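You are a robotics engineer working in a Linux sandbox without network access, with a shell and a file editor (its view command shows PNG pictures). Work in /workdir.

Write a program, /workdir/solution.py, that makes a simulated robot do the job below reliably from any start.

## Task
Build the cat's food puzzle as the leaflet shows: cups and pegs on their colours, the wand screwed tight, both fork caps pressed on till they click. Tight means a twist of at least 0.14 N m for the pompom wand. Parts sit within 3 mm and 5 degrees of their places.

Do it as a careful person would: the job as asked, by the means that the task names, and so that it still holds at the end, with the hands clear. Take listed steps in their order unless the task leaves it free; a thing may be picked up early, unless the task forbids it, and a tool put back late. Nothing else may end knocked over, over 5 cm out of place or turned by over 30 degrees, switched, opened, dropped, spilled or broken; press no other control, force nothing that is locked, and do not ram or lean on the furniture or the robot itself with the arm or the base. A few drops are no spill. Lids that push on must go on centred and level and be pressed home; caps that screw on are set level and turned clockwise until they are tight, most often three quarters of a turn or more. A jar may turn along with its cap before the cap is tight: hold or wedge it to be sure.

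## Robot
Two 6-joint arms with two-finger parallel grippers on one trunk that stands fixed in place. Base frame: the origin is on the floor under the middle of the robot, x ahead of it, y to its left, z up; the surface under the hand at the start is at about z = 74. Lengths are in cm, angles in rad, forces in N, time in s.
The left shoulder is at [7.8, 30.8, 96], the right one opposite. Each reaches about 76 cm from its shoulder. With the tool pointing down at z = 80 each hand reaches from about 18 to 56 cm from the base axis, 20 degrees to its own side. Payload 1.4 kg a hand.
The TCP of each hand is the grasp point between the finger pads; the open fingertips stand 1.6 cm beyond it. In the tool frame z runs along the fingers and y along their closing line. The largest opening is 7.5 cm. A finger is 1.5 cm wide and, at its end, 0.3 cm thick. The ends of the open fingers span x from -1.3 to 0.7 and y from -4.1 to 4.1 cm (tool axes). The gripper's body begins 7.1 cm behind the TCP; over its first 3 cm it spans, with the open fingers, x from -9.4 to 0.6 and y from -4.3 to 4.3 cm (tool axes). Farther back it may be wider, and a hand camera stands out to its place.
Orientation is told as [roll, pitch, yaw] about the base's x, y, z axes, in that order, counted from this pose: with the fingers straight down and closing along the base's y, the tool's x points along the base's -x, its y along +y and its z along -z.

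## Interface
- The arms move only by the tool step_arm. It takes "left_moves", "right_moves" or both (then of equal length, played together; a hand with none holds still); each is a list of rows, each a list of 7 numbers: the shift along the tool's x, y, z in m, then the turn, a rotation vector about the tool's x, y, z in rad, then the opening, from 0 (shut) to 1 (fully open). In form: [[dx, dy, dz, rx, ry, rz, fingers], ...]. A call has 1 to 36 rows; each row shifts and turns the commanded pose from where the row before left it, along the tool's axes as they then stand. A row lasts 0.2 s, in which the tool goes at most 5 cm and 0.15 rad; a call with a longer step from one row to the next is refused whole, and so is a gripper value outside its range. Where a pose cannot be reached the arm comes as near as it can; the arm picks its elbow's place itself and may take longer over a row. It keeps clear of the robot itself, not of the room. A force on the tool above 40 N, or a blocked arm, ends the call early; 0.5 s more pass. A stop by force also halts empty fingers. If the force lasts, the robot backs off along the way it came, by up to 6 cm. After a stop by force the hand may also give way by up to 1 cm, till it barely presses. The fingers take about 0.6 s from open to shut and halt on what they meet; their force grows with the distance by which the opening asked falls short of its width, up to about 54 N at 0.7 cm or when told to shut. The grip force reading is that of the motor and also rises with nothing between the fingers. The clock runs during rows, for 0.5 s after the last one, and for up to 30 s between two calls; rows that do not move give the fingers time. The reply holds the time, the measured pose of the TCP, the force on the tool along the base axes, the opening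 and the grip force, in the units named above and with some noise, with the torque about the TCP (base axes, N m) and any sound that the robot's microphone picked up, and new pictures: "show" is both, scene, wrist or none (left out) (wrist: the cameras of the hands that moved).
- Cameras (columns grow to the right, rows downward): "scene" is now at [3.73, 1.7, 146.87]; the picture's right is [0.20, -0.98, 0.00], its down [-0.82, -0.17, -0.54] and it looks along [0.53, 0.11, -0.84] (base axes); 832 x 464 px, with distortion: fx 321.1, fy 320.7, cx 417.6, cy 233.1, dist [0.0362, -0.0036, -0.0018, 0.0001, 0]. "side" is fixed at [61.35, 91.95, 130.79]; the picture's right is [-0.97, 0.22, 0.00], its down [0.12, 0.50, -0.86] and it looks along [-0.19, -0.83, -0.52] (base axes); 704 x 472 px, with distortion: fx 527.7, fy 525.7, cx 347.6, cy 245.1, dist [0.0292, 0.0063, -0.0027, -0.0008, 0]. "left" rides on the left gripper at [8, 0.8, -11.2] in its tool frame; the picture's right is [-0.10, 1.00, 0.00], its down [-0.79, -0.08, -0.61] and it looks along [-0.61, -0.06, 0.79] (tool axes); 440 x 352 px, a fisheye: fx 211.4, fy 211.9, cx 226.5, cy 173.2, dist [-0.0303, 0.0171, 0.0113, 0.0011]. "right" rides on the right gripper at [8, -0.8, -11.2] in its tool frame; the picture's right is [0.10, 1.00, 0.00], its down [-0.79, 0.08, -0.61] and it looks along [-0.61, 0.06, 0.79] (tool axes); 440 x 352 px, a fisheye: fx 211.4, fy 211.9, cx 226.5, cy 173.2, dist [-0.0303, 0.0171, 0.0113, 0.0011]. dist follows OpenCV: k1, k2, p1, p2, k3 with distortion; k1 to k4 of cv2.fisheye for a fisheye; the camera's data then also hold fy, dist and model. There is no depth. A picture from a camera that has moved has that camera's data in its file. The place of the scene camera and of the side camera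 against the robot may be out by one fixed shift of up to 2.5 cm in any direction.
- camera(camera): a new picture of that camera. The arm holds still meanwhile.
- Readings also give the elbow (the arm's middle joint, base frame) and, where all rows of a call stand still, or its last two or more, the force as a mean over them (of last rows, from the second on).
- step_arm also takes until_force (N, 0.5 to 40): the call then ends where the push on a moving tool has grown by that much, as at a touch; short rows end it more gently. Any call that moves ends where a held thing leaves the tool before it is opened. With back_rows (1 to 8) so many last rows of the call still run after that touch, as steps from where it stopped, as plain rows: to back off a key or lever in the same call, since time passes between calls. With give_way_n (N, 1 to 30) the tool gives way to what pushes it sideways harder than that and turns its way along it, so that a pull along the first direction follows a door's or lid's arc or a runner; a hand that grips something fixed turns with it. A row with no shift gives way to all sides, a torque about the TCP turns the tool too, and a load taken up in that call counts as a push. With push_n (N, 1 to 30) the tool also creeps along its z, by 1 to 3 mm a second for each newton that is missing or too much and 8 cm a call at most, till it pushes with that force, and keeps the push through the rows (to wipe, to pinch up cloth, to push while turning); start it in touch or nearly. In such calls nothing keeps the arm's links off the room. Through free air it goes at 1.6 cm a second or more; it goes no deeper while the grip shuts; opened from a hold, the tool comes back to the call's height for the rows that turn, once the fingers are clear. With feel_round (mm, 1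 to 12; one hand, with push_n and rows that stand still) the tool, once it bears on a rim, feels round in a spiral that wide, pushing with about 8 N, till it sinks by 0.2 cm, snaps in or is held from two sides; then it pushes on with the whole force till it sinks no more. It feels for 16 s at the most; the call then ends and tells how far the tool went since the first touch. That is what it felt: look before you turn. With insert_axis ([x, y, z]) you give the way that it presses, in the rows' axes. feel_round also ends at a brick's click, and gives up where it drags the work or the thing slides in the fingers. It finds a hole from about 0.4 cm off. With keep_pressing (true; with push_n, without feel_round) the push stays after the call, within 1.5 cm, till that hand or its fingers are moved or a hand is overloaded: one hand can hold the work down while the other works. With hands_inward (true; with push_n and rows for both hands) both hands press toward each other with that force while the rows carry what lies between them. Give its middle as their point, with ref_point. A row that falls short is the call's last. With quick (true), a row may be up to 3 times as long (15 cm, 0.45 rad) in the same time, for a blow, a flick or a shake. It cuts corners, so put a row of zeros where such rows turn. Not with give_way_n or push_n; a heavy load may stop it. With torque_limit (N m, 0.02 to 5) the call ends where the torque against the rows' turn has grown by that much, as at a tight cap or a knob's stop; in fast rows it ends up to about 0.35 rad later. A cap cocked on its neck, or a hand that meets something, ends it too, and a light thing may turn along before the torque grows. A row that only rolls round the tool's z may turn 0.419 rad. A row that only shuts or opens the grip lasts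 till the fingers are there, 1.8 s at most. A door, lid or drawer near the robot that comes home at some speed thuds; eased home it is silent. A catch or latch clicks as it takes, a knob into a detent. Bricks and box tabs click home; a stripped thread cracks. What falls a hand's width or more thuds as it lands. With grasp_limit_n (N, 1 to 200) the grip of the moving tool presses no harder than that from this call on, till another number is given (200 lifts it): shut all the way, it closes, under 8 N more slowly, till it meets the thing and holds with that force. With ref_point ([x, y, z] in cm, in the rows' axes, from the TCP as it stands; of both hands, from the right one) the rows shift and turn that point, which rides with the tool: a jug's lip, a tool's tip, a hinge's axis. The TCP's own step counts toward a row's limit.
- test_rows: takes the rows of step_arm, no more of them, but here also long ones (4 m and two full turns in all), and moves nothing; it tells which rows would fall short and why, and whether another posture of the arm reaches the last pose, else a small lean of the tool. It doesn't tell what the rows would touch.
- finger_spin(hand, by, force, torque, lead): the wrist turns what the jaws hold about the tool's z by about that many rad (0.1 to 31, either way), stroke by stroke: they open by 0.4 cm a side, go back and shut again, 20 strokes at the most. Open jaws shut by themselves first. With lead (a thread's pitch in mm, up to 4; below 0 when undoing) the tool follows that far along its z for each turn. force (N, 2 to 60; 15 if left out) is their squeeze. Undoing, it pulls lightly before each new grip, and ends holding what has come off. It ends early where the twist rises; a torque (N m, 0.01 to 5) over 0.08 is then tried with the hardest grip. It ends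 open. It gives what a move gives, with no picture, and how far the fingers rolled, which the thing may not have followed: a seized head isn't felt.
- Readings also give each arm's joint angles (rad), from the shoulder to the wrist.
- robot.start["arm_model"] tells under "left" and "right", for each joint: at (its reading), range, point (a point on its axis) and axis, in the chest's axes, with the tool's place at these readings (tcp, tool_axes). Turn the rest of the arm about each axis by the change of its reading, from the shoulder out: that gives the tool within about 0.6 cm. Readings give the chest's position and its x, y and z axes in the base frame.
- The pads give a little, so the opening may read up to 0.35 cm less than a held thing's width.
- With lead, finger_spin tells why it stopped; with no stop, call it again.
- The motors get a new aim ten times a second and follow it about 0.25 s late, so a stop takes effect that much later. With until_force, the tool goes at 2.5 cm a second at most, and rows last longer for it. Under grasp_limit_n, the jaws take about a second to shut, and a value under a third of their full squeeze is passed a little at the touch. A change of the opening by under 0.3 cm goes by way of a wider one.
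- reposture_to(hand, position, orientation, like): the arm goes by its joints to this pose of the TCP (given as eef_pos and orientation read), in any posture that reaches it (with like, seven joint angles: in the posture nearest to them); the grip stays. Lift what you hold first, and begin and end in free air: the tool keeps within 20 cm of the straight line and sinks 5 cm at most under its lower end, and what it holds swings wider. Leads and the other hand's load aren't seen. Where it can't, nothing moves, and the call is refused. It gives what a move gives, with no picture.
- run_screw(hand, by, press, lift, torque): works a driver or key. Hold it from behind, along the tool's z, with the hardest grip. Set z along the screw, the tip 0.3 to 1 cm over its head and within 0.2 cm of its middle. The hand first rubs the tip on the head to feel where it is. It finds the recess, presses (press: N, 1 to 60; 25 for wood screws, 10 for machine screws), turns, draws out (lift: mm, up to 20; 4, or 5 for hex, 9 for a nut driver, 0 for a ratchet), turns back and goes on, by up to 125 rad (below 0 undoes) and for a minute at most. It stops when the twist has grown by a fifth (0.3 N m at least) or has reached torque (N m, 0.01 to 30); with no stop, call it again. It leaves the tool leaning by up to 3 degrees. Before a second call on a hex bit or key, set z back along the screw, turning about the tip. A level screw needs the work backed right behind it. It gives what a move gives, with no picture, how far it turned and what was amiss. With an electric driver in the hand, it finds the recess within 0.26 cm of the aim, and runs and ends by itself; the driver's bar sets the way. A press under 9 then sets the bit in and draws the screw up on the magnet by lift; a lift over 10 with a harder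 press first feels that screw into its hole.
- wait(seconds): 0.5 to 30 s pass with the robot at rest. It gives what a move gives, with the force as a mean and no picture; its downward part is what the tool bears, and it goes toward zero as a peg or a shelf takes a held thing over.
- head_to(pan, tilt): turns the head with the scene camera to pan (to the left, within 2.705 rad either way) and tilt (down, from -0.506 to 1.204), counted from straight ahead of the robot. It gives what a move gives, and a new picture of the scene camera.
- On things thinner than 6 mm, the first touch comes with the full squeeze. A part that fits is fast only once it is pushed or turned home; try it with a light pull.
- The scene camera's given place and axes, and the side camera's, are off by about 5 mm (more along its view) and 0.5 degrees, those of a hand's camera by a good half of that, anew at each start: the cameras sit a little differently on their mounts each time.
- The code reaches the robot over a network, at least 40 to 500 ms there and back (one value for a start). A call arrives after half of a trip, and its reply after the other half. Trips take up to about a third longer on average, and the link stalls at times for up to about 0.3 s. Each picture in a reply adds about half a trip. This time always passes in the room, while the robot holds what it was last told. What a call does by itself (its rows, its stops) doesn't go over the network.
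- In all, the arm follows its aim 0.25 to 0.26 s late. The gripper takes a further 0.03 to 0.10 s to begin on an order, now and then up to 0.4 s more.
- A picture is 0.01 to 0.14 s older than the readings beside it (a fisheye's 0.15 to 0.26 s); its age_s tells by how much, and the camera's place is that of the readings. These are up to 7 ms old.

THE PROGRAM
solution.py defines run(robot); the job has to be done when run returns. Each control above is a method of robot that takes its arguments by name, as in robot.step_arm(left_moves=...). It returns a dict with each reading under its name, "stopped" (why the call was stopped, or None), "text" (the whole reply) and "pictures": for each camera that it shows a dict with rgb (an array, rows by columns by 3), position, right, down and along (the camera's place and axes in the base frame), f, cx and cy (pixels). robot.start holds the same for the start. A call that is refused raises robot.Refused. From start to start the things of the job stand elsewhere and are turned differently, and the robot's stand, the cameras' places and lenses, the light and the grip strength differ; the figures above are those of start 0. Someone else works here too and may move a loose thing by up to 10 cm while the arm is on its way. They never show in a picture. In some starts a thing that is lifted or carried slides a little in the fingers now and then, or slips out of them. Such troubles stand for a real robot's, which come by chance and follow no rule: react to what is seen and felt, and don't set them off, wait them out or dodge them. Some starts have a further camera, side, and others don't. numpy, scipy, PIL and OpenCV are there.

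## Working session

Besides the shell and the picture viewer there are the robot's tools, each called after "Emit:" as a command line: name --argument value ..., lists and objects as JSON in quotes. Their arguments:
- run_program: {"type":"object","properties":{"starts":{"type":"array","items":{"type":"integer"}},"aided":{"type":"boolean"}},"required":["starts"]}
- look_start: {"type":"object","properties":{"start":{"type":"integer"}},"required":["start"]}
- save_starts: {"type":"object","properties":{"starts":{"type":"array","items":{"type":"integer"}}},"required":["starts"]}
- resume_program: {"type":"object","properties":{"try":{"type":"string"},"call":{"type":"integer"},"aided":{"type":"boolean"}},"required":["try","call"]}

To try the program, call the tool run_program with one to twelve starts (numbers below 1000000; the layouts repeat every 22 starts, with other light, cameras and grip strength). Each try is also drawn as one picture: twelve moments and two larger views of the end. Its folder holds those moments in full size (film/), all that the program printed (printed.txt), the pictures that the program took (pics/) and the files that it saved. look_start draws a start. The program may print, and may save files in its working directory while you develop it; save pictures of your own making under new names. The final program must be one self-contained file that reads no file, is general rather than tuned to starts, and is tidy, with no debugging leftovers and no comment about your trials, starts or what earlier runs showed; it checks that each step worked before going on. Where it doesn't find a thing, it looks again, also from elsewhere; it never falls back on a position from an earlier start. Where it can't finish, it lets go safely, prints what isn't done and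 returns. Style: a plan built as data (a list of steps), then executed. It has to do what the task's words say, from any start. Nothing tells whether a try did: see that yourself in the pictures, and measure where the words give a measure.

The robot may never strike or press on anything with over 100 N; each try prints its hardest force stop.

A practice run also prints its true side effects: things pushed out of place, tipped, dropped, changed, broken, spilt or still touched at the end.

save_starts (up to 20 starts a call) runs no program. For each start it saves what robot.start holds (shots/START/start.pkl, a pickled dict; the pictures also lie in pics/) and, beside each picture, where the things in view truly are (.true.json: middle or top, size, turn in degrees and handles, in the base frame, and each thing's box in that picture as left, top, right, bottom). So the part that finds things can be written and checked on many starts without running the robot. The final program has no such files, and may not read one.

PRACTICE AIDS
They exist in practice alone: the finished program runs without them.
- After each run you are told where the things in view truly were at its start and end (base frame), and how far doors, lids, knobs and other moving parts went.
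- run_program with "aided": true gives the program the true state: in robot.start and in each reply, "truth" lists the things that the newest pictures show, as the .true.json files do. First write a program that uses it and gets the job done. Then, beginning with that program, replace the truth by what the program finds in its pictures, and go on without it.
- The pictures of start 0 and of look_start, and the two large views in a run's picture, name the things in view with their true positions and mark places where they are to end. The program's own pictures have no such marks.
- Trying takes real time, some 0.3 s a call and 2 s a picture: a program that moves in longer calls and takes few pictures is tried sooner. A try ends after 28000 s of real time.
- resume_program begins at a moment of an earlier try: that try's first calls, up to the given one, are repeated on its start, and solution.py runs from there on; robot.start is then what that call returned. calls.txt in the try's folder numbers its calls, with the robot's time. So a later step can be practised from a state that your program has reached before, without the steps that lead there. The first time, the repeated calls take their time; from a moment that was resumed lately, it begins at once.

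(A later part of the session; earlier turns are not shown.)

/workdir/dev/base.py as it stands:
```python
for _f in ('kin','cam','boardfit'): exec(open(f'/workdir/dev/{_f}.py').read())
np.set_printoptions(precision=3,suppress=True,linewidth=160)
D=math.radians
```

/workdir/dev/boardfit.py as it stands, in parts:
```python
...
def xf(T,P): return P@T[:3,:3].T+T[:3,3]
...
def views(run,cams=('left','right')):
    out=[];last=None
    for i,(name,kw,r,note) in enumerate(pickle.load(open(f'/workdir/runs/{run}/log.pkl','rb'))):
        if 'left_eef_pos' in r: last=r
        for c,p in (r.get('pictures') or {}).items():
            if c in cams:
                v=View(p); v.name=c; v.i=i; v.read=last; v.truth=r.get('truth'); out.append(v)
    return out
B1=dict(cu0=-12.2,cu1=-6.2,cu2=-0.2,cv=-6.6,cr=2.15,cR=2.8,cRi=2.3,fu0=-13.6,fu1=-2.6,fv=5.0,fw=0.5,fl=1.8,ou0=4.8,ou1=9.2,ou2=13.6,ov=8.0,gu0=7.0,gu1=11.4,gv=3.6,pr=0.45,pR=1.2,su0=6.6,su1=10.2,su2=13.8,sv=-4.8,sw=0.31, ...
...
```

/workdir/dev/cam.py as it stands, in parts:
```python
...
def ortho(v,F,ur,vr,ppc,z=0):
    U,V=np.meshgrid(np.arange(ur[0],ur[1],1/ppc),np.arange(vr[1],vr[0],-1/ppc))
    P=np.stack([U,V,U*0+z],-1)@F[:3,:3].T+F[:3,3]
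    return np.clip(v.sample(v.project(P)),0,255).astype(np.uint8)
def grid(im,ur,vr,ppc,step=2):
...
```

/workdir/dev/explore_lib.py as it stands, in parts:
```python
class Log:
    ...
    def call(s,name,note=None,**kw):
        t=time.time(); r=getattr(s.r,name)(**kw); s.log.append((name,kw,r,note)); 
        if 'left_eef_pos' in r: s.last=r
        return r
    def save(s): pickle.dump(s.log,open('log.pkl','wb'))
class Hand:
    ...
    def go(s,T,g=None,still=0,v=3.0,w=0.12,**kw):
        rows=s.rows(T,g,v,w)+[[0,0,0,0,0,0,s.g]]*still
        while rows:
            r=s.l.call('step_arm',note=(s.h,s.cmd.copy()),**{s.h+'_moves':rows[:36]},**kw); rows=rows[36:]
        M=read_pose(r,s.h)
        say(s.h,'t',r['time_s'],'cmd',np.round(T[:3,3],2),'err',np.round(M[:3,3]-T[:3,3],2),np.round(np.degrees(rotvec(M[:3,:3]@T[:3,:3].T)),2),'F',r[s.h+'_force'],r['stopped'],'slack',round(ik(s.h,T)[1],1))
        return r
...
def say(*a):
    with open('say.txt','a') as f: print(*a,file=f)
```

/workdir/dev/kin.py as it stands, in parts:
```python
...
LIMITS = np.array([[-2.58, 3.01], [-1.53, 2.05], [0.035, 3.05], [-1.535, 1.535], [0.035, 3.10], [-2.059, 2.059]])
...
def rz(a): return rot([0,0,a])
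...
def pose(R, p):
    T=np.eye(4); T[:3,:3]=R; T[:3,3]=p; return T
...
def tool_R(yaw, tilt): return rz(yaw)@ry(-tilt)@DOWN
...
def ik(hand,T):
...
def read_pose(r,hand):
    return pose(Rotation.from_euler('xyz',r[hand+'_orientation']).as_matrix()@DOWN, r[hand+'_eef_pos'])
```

View /workdir/v/a.png

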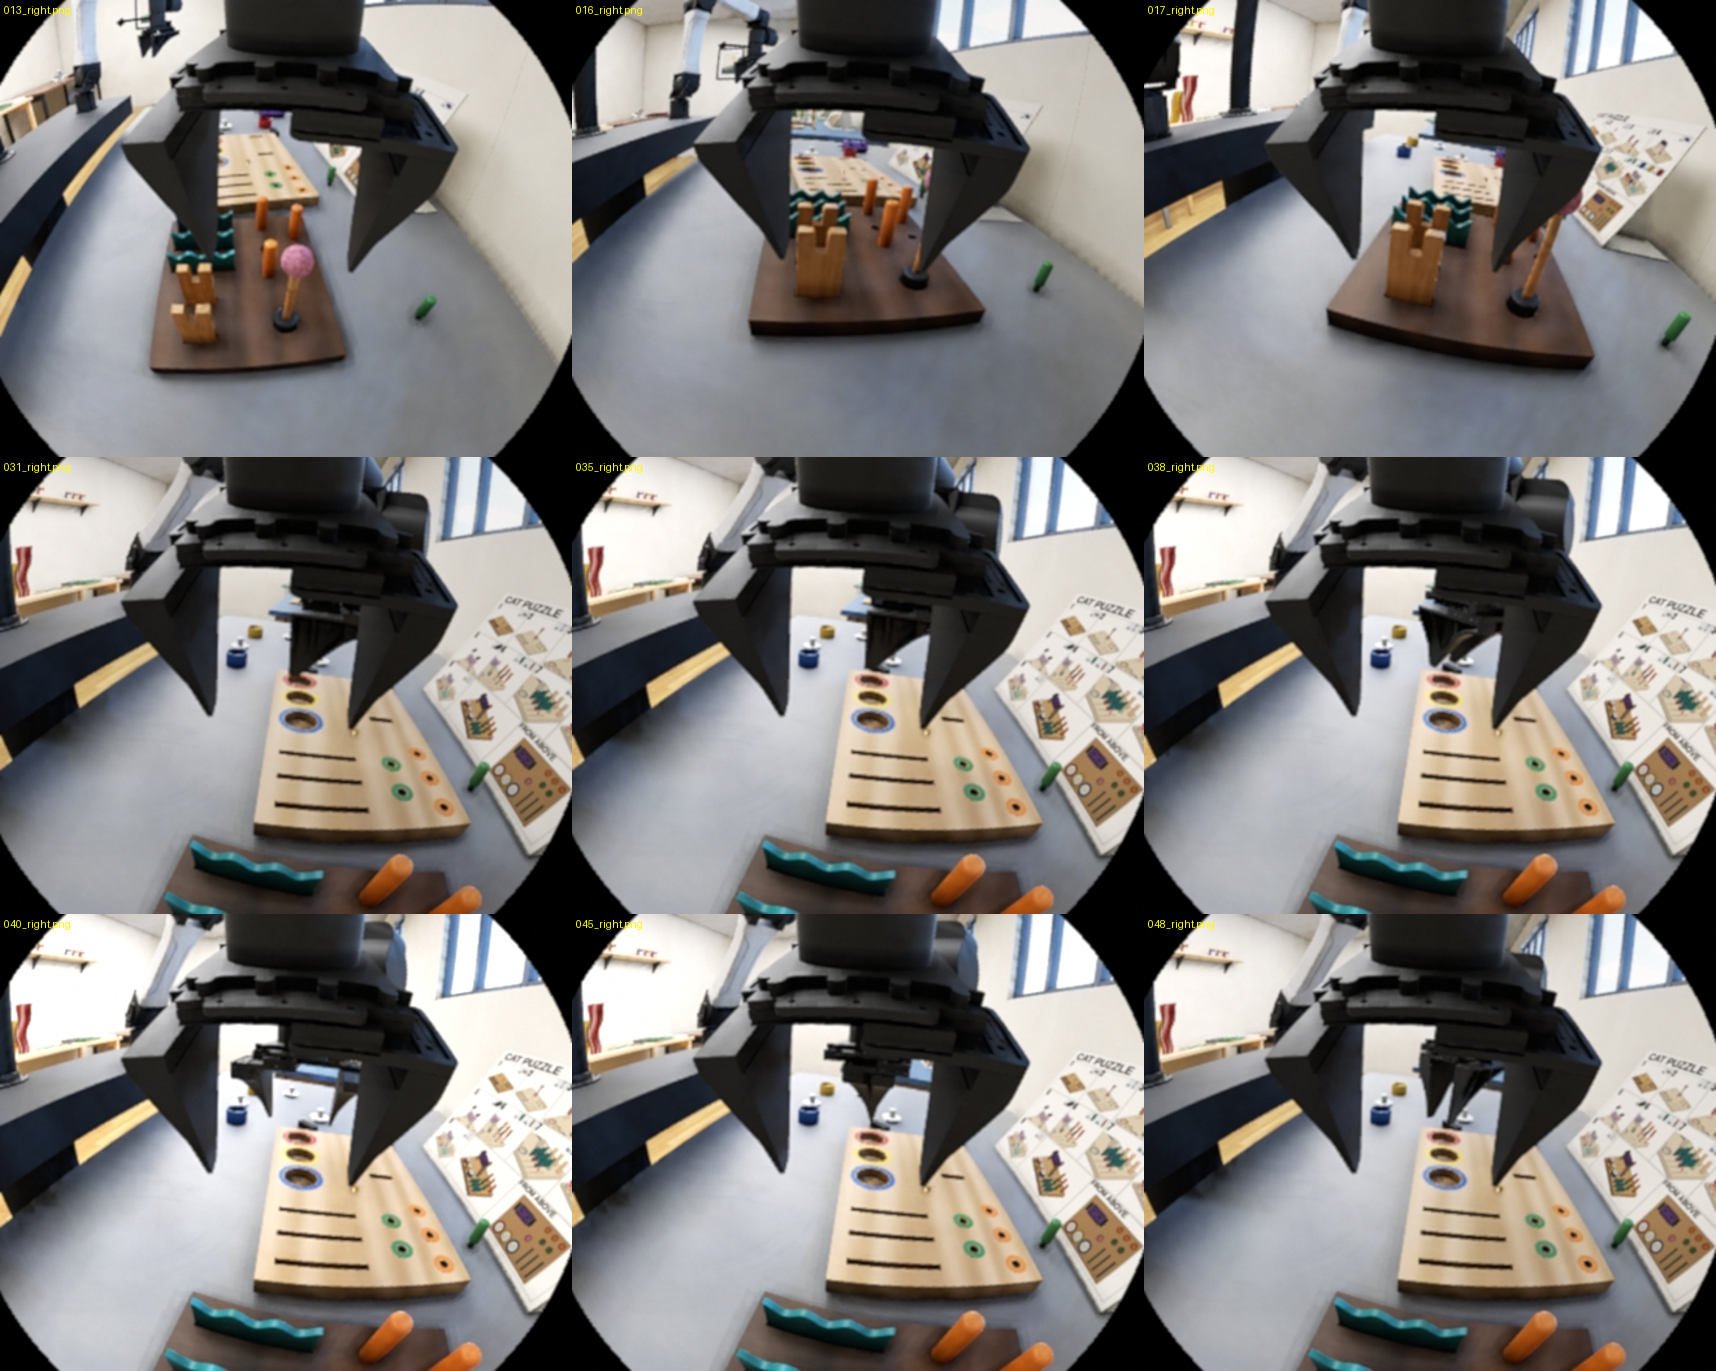

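```bash
cd /workdir; cat > dev/e4.py <<'E'
def run(robot):
    L=Log(robot); l=Hand(L,'left'); r=Hand(L,'right')
    try:
        D=math.radians
        r.go(pose(tool_R(D(-45),0),[22,-50,99]))
        l.go(pose(tool_R(D(0),0),[35,20,102]))
        x=L.call('head_to',pan=0.1,tilt=0.75); c=x['pictures']['scene']['position']
        p=np.array([33,-3,118.]); ray=p+[0,8,0]-c; ray/=np.linalg.norm(ray)
        z=np.array([0,-1,0.]); z-=ray*(z@ray); z/=np.linalg.norm(z)
        l.go(pose(tool_R(D(-45),D(45)),[36,8,108]))
        for y,gs in ((np.cross(z,ray),(1,0.3,0)),(ray,(0,)),(-ray,(0,)),(-np.cross(z,ray),(1,0))):
            T=pose(np.c_[np.cross(y,z),y,z],p); q,sl=ik('left',T); say(q,sl)
            if np.any(q<LIMITS[:,0]) or np.any(q>LIMITS[:,1]): continue
            l.go(pose(tool_R(D(-90),D(85)),p))
            for g in gs:
                l.go(T,g=g,still=4); L.call('camera',camera='scene')
    finally: L.save()
E
cat dev/kin.py dev/explore_lib.py dev/e4.py > solution.py
python3 -c "
exec(open('dev/base.py').read())
V={(v.name,v.i):v for v in pickle.load(open('dev/v5.pkl','rb'))}
V3={(v.name,v.i):v for v in pickle.load(open('dev/v3.pkl','rb'))}
H=pose(rz(D(-92)),[48,-25,76]); ims=[]
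for v in (V['right',5],V['right',8],V['right',11]):
    ims.append(grid(ortho(v,H,(-14,15),(-12,13),20),(-14,15),(-12,13),20))
F=pose(rz(D(-84)),[52.2,6,76])
b=[grid(ortho(v,F,(-4,5),(-9,5),35),(-4,5),(-9,5),35,1) for v in (V3['right',22],V3['right',26],V3['left',51],V['right',32],V['left',37])]
b=np.hstack(b); a=np.hstack(ims); b=cv2.copyMakeBorder(b,0,0,0,a.shape[1]-b.shape[1],0)
save(np.vstack([a,b]),'v/a.png')
"
```

```text
(no output)
```

Emit:
run_program --starts '[14]' --aided true

```text
start 14: the program ran to its end; ended at 26 s after 14 calls; force stops 0; side effects: none; picture: runs/006_start14/film.png
truly, at the start (base frame, cm): puzzle board middle [42.2, 12.7, 75.6], turned 9.0 degrees; treat cup middle [57.7, 57.9, 75.5], turned 167.0 degrees; cup lid middle [39.8, 35.6, 75.5], turned -92.0 degrees; treat cup middle [30.8, 31.8, 75.5], turned -95.0 degrees; cup lid middle [48.1, 37.6, 75.5], turned -138.0 degrees; treat cup middle [23.8, 30.8, 75.5], turned -113.0 degrees; cup lid middle [67.5, 56.6, 75.5], turned -180.0 degrees; wavy fence middle [47.2, -8.3, 76.6], turned -86.0 degrees; wavy fence middle [47.5, -12.3, 76.6], turned -86.0 degrees; wavy fence middle [47.8, -16.3, 76.6], turned -86.0 degrees; tall peg middle [60.4, -9.7, 77.9], turned -86.0 degrees; tall peg middle [55.7, -7.7, 77.9], turned -86.0 degrees; tall peg middle [56.3, -16.9, 77.9], turned -86.0 degrees; short peg middle [38.7, -31.9, 76.2], turned 112.0 degrees; short peg middle [64.0, 10.6, 76.2], turned 85.0 degrees; drum fork middle [48.1, -21.3, 78.1], turned -86.0 degrees
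truly, at the end (base frame, cm): puzzle board middle [42.2, 12.7, 75.6], turned 9.0 degrees; treat cup middle [57.7, 57.9, 75.5], turned 167.0 degrees; cup lid middle [39.8, 35.6, 75.5], turned -92.0 degrees; treat cup middle [30.8, 31.8, 75.5], turned -95.0 degrees; cup lid middle [48.1, 37.6, 75.5], turned -138.0 degrees; treat cup middle [23.8, 30.8, 75.5], turned -113.0 degrees; cup lid middle [67.5, 56.6, 75.5], turned -180.0 degrees; wavy fence middle [47.2, -8.3, 76.6], turned -86.0 degrees; wavy fence middle [47.5, -12.3, 76.6], turned -86.0 degrees; wavy fence middle [47.8, -16.3, 76.6], turned -86.0 degrees; tall peg middle [60.4, -9.7, 77.9], turned -86.0 degrees; tall peg middle [55.7, -7.7, 77.9], turned -86.0 degrees; tall peg middle [56.3, -16.9, 77.9], turned -86.0 degrees; short peg middle [38.7, -31.9, 76.2], turned 112.0 degrees; short peg middle [64.0, 10.6, 76.2], turned 85.0 degrees; drum fork middle [48.1, -21.3, 78.1], turned -86.0 degrees
```

View /workdir/v/a.png

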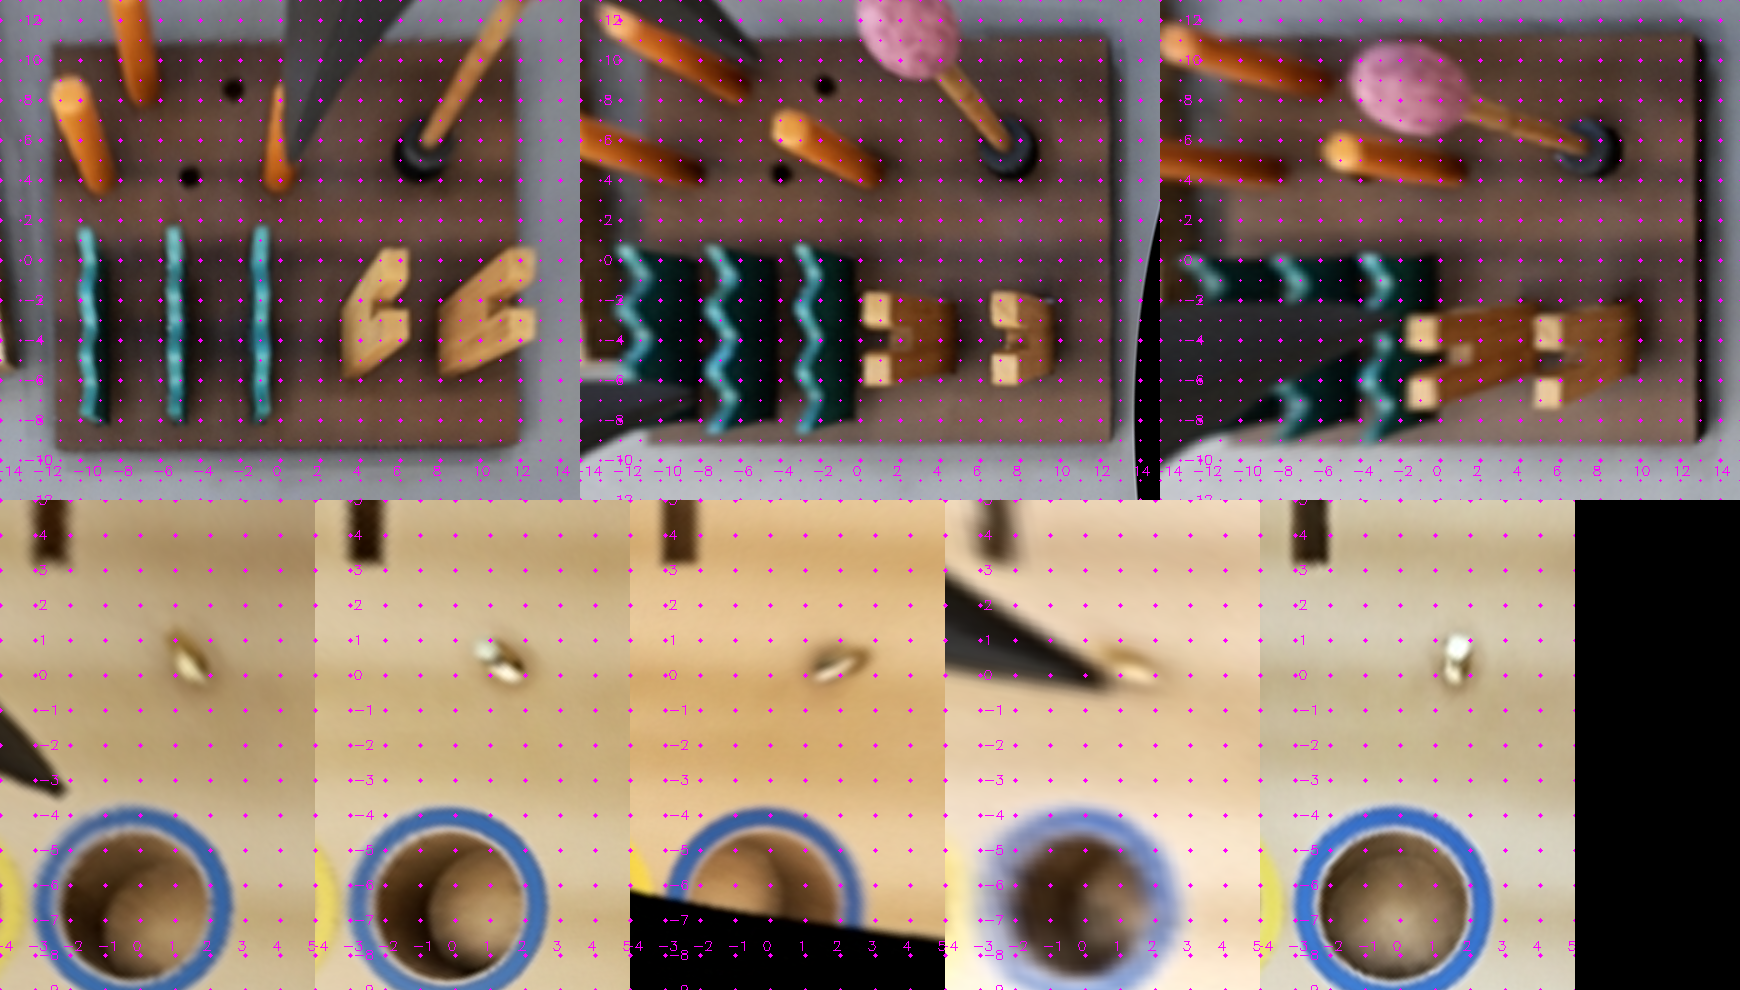

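```bash
cd /workdir; cat runs/006_start14/say.txt | cut -c1-150; python3 -c "
exec(open('dev/base.py').read())
V=views('006_start14',('scene',))[2:]; ims=[]
for v in V:
    T=read_pose(v.read,'left'); d=T[:3,:3].T@(T[:3,3]-v.T[:3,3])
    if abs(d[1])>abs(d[0]): F=T@pose(np.array([[0,0,1],[1,0,0],[0,1,0]]).T,[0,0,0]); r=(-13,12)
    else: F=T@pose(np.array([[0,0,1],[0,1,0],[-1,0,0]]).T,[0,0,0]); r=(-12,13)
    print(d)
    im=ortho(v,F,(-26,4),r,22); im=(255*(im/255)**0.55).astype(np.uint8)
    ims.append(grid(im,(-26,4),r,22))
ims=ims[:6]
while len(ims)%2: ims.append(ims[0]*0)
save(np.vstack([np.hstack(ims[i:i+2]) for i in range(0,len(ims),2)]),'v/a.png')
"
```

```text
right t 3.1 cmd [ 22. -50.  99.] err [-0.05 -0.07 -0.03] [-0.28  0.12  0.08] F [-0.8, 1.5, -1.3] None slack 12.7
left t 5.8 cmd [ 35.  20. 102.] err [-0.19 -0.03 -0.15] [-0.17  0.11 -0.11] F [-1.6, 0.6, -0.6] None slack 7.1
left t 10.0 cmd [ 36.   8. 108.] err [-0.08  0.03  0.  ] [0.06 0.06 0.42] F [0.5, 0.3, 1.1] None slack 12.9
[ 0.63122527 -0.22716629  1.97455729 -0.06431855  0.69739174 -0.80647412] 18.212816338881986
left t 12.5 cmd [ 33.  -3. 118.] err [0.16 0.09 0.02] [-0.08 -0.02  0.1 ] F [-1.2, 1.2, -1.6] None slack 14.9
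left t 15.2 cmd [ 33.  -3. 118.] err [-0.04  0.03 -0.12] [-0.    0.26  0.06] F [1.1, -0.2, -0.2] None slack 18.2
left t 17.7 cmd [ 33.  -3. 118.] err [-0.01  0.02  0.06] [-0.05  0.02  0.03] F [0.2, 0.0, -1.2] None slack 18.2
left t 19.9 cmd [ 33.  -3. 118.] err [0.   0.03 0.06] [-0.05  0.02  0.03] F [-0.1, 0.4, -0.1] None slack 18.2
[ 0.5119361  -0.03705034  1.82095749 -0.08122621  0.57898262  0.73995175] 15.293498816130558
left t 22.1 cmd [ 33.  -3. 118.] err [-0.02  0.05  0.01] [-0.2  -0.24  0.38] F [-1.0, 0.2, -0.7] None slack 14.9
left t 25.2 cmd [ 33.  -3. 118.] err [-0.12 -0.01 -0.01] [ 0.09  0.23 -0.04] F [0.4, -0.8, 0.2] None slack 15.3
[ 0.62821571 -0.23639849  2.22800565 -0.30813031  0.6944012  -2.37779737] 23.450469498086882
[ 0.50724731 -0.03640201  2.06736093 -0.32732658  0.57433485  2.30961314] 20.07297331030833
[40.962  0.066  7.967]
[40.853  0.034  7.93 ]
[40.86   0.042  7.921]
[-0.068 40.822  8.   ]
```

View /workdir/v/a.png

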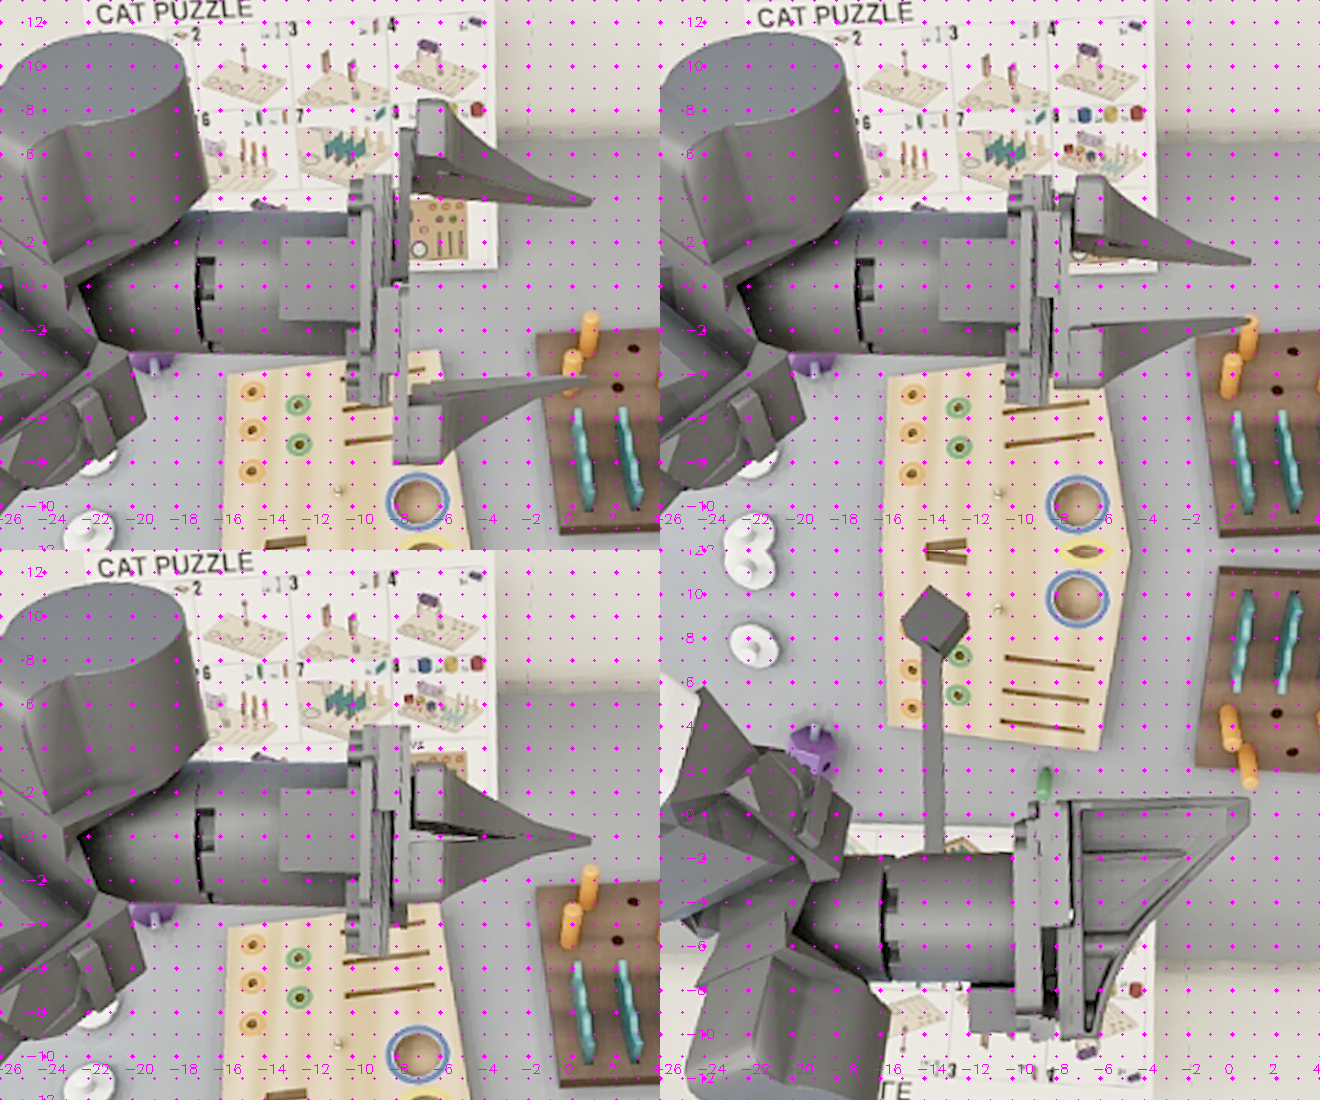

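```bash
cd /workdir
cat > dev/tri.py <<'E'
exec(open('dev/base.py').read())
V={(v.name,v.i):v for v in pickle.load(open('dev/v5.pkl','rb'))}
V3={(v.name,v.i):v for v in pickle.load(open('dev/v3.pkl','rb'))}
def vert(v,p,ur,vr,ppc,yaw=None):
    d=np.array(p[:2])-v.T[:2,3]; a=math.atan2(d[1],d[0])-math.pi/2 if yaw is None else yaw
    u=np.array([math.cos(a),math.sin(a),0]); F=pose(np.c_[u,[0,0,1],np.cross(u,[0,0,1])],[p[0],p[1],73.6])
    im=ortho(v,F,ur,vr,ppc); im=(255*(im/255)**0.7).astype(np.uint8)
    return grid(im,ur,vr,ppc,1)
def row(ims):
    h=max(i.shape[0] for i in ims); return np.hstack([cv2.copyMakeBorder(i,h-i.shape[0],0,0,4,0) for i in ims])
def col(ims):
    w=max(i.shape[1] for i in ims); return np.vstack([cv2.copyMakeBorder(i,0,4,0,w-i.shape[1],0) for i in ims])
E
python3 -c "
exec(open('dev/tri.py').read())
H=pose(rz(D(-92)),[48,-25,76]); w=xf(H,np.array([7.3,5.4,0])); f=xf(H,np.array([9.0,-3.9,0])); 
a=[vert(V3['right',14],w,(-3,3),(-1,16),42),vert(V['right',17],w,(-3,3),(-1,16),42),vert(V['right',14],f,(-3,3),(-1,10),42,D(-2)),vert(V['right',17],[57.2,-18.4],(-3,3),(-1,10),42),vert(V['right',19],[44.3,-15.7],(-6,6),(-1,7),42,D(178)),vert(V3['right',26],[69.2,-1.2],(-3,3),(-1,7),42)]
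b=[vert(V3['left',39],[60.4,35.3],(-4,4),(-2,6),42),vert(V['left',50],[29.2,35.7],(-4,4),(-2,6),42),vert(V['left',44],[47.9,34.3],(-4,4),(-2,6),42),vert(V3['right',26],[47.9,34.3],(-4,4),(-2,6),42),vert(V3['left',51],[44.3,-15.7],(-6,6),(-1,7),42,D(178))]
save(col([row(a),row(b)]),'v/a.png')
"
```

```text
(no output)
```

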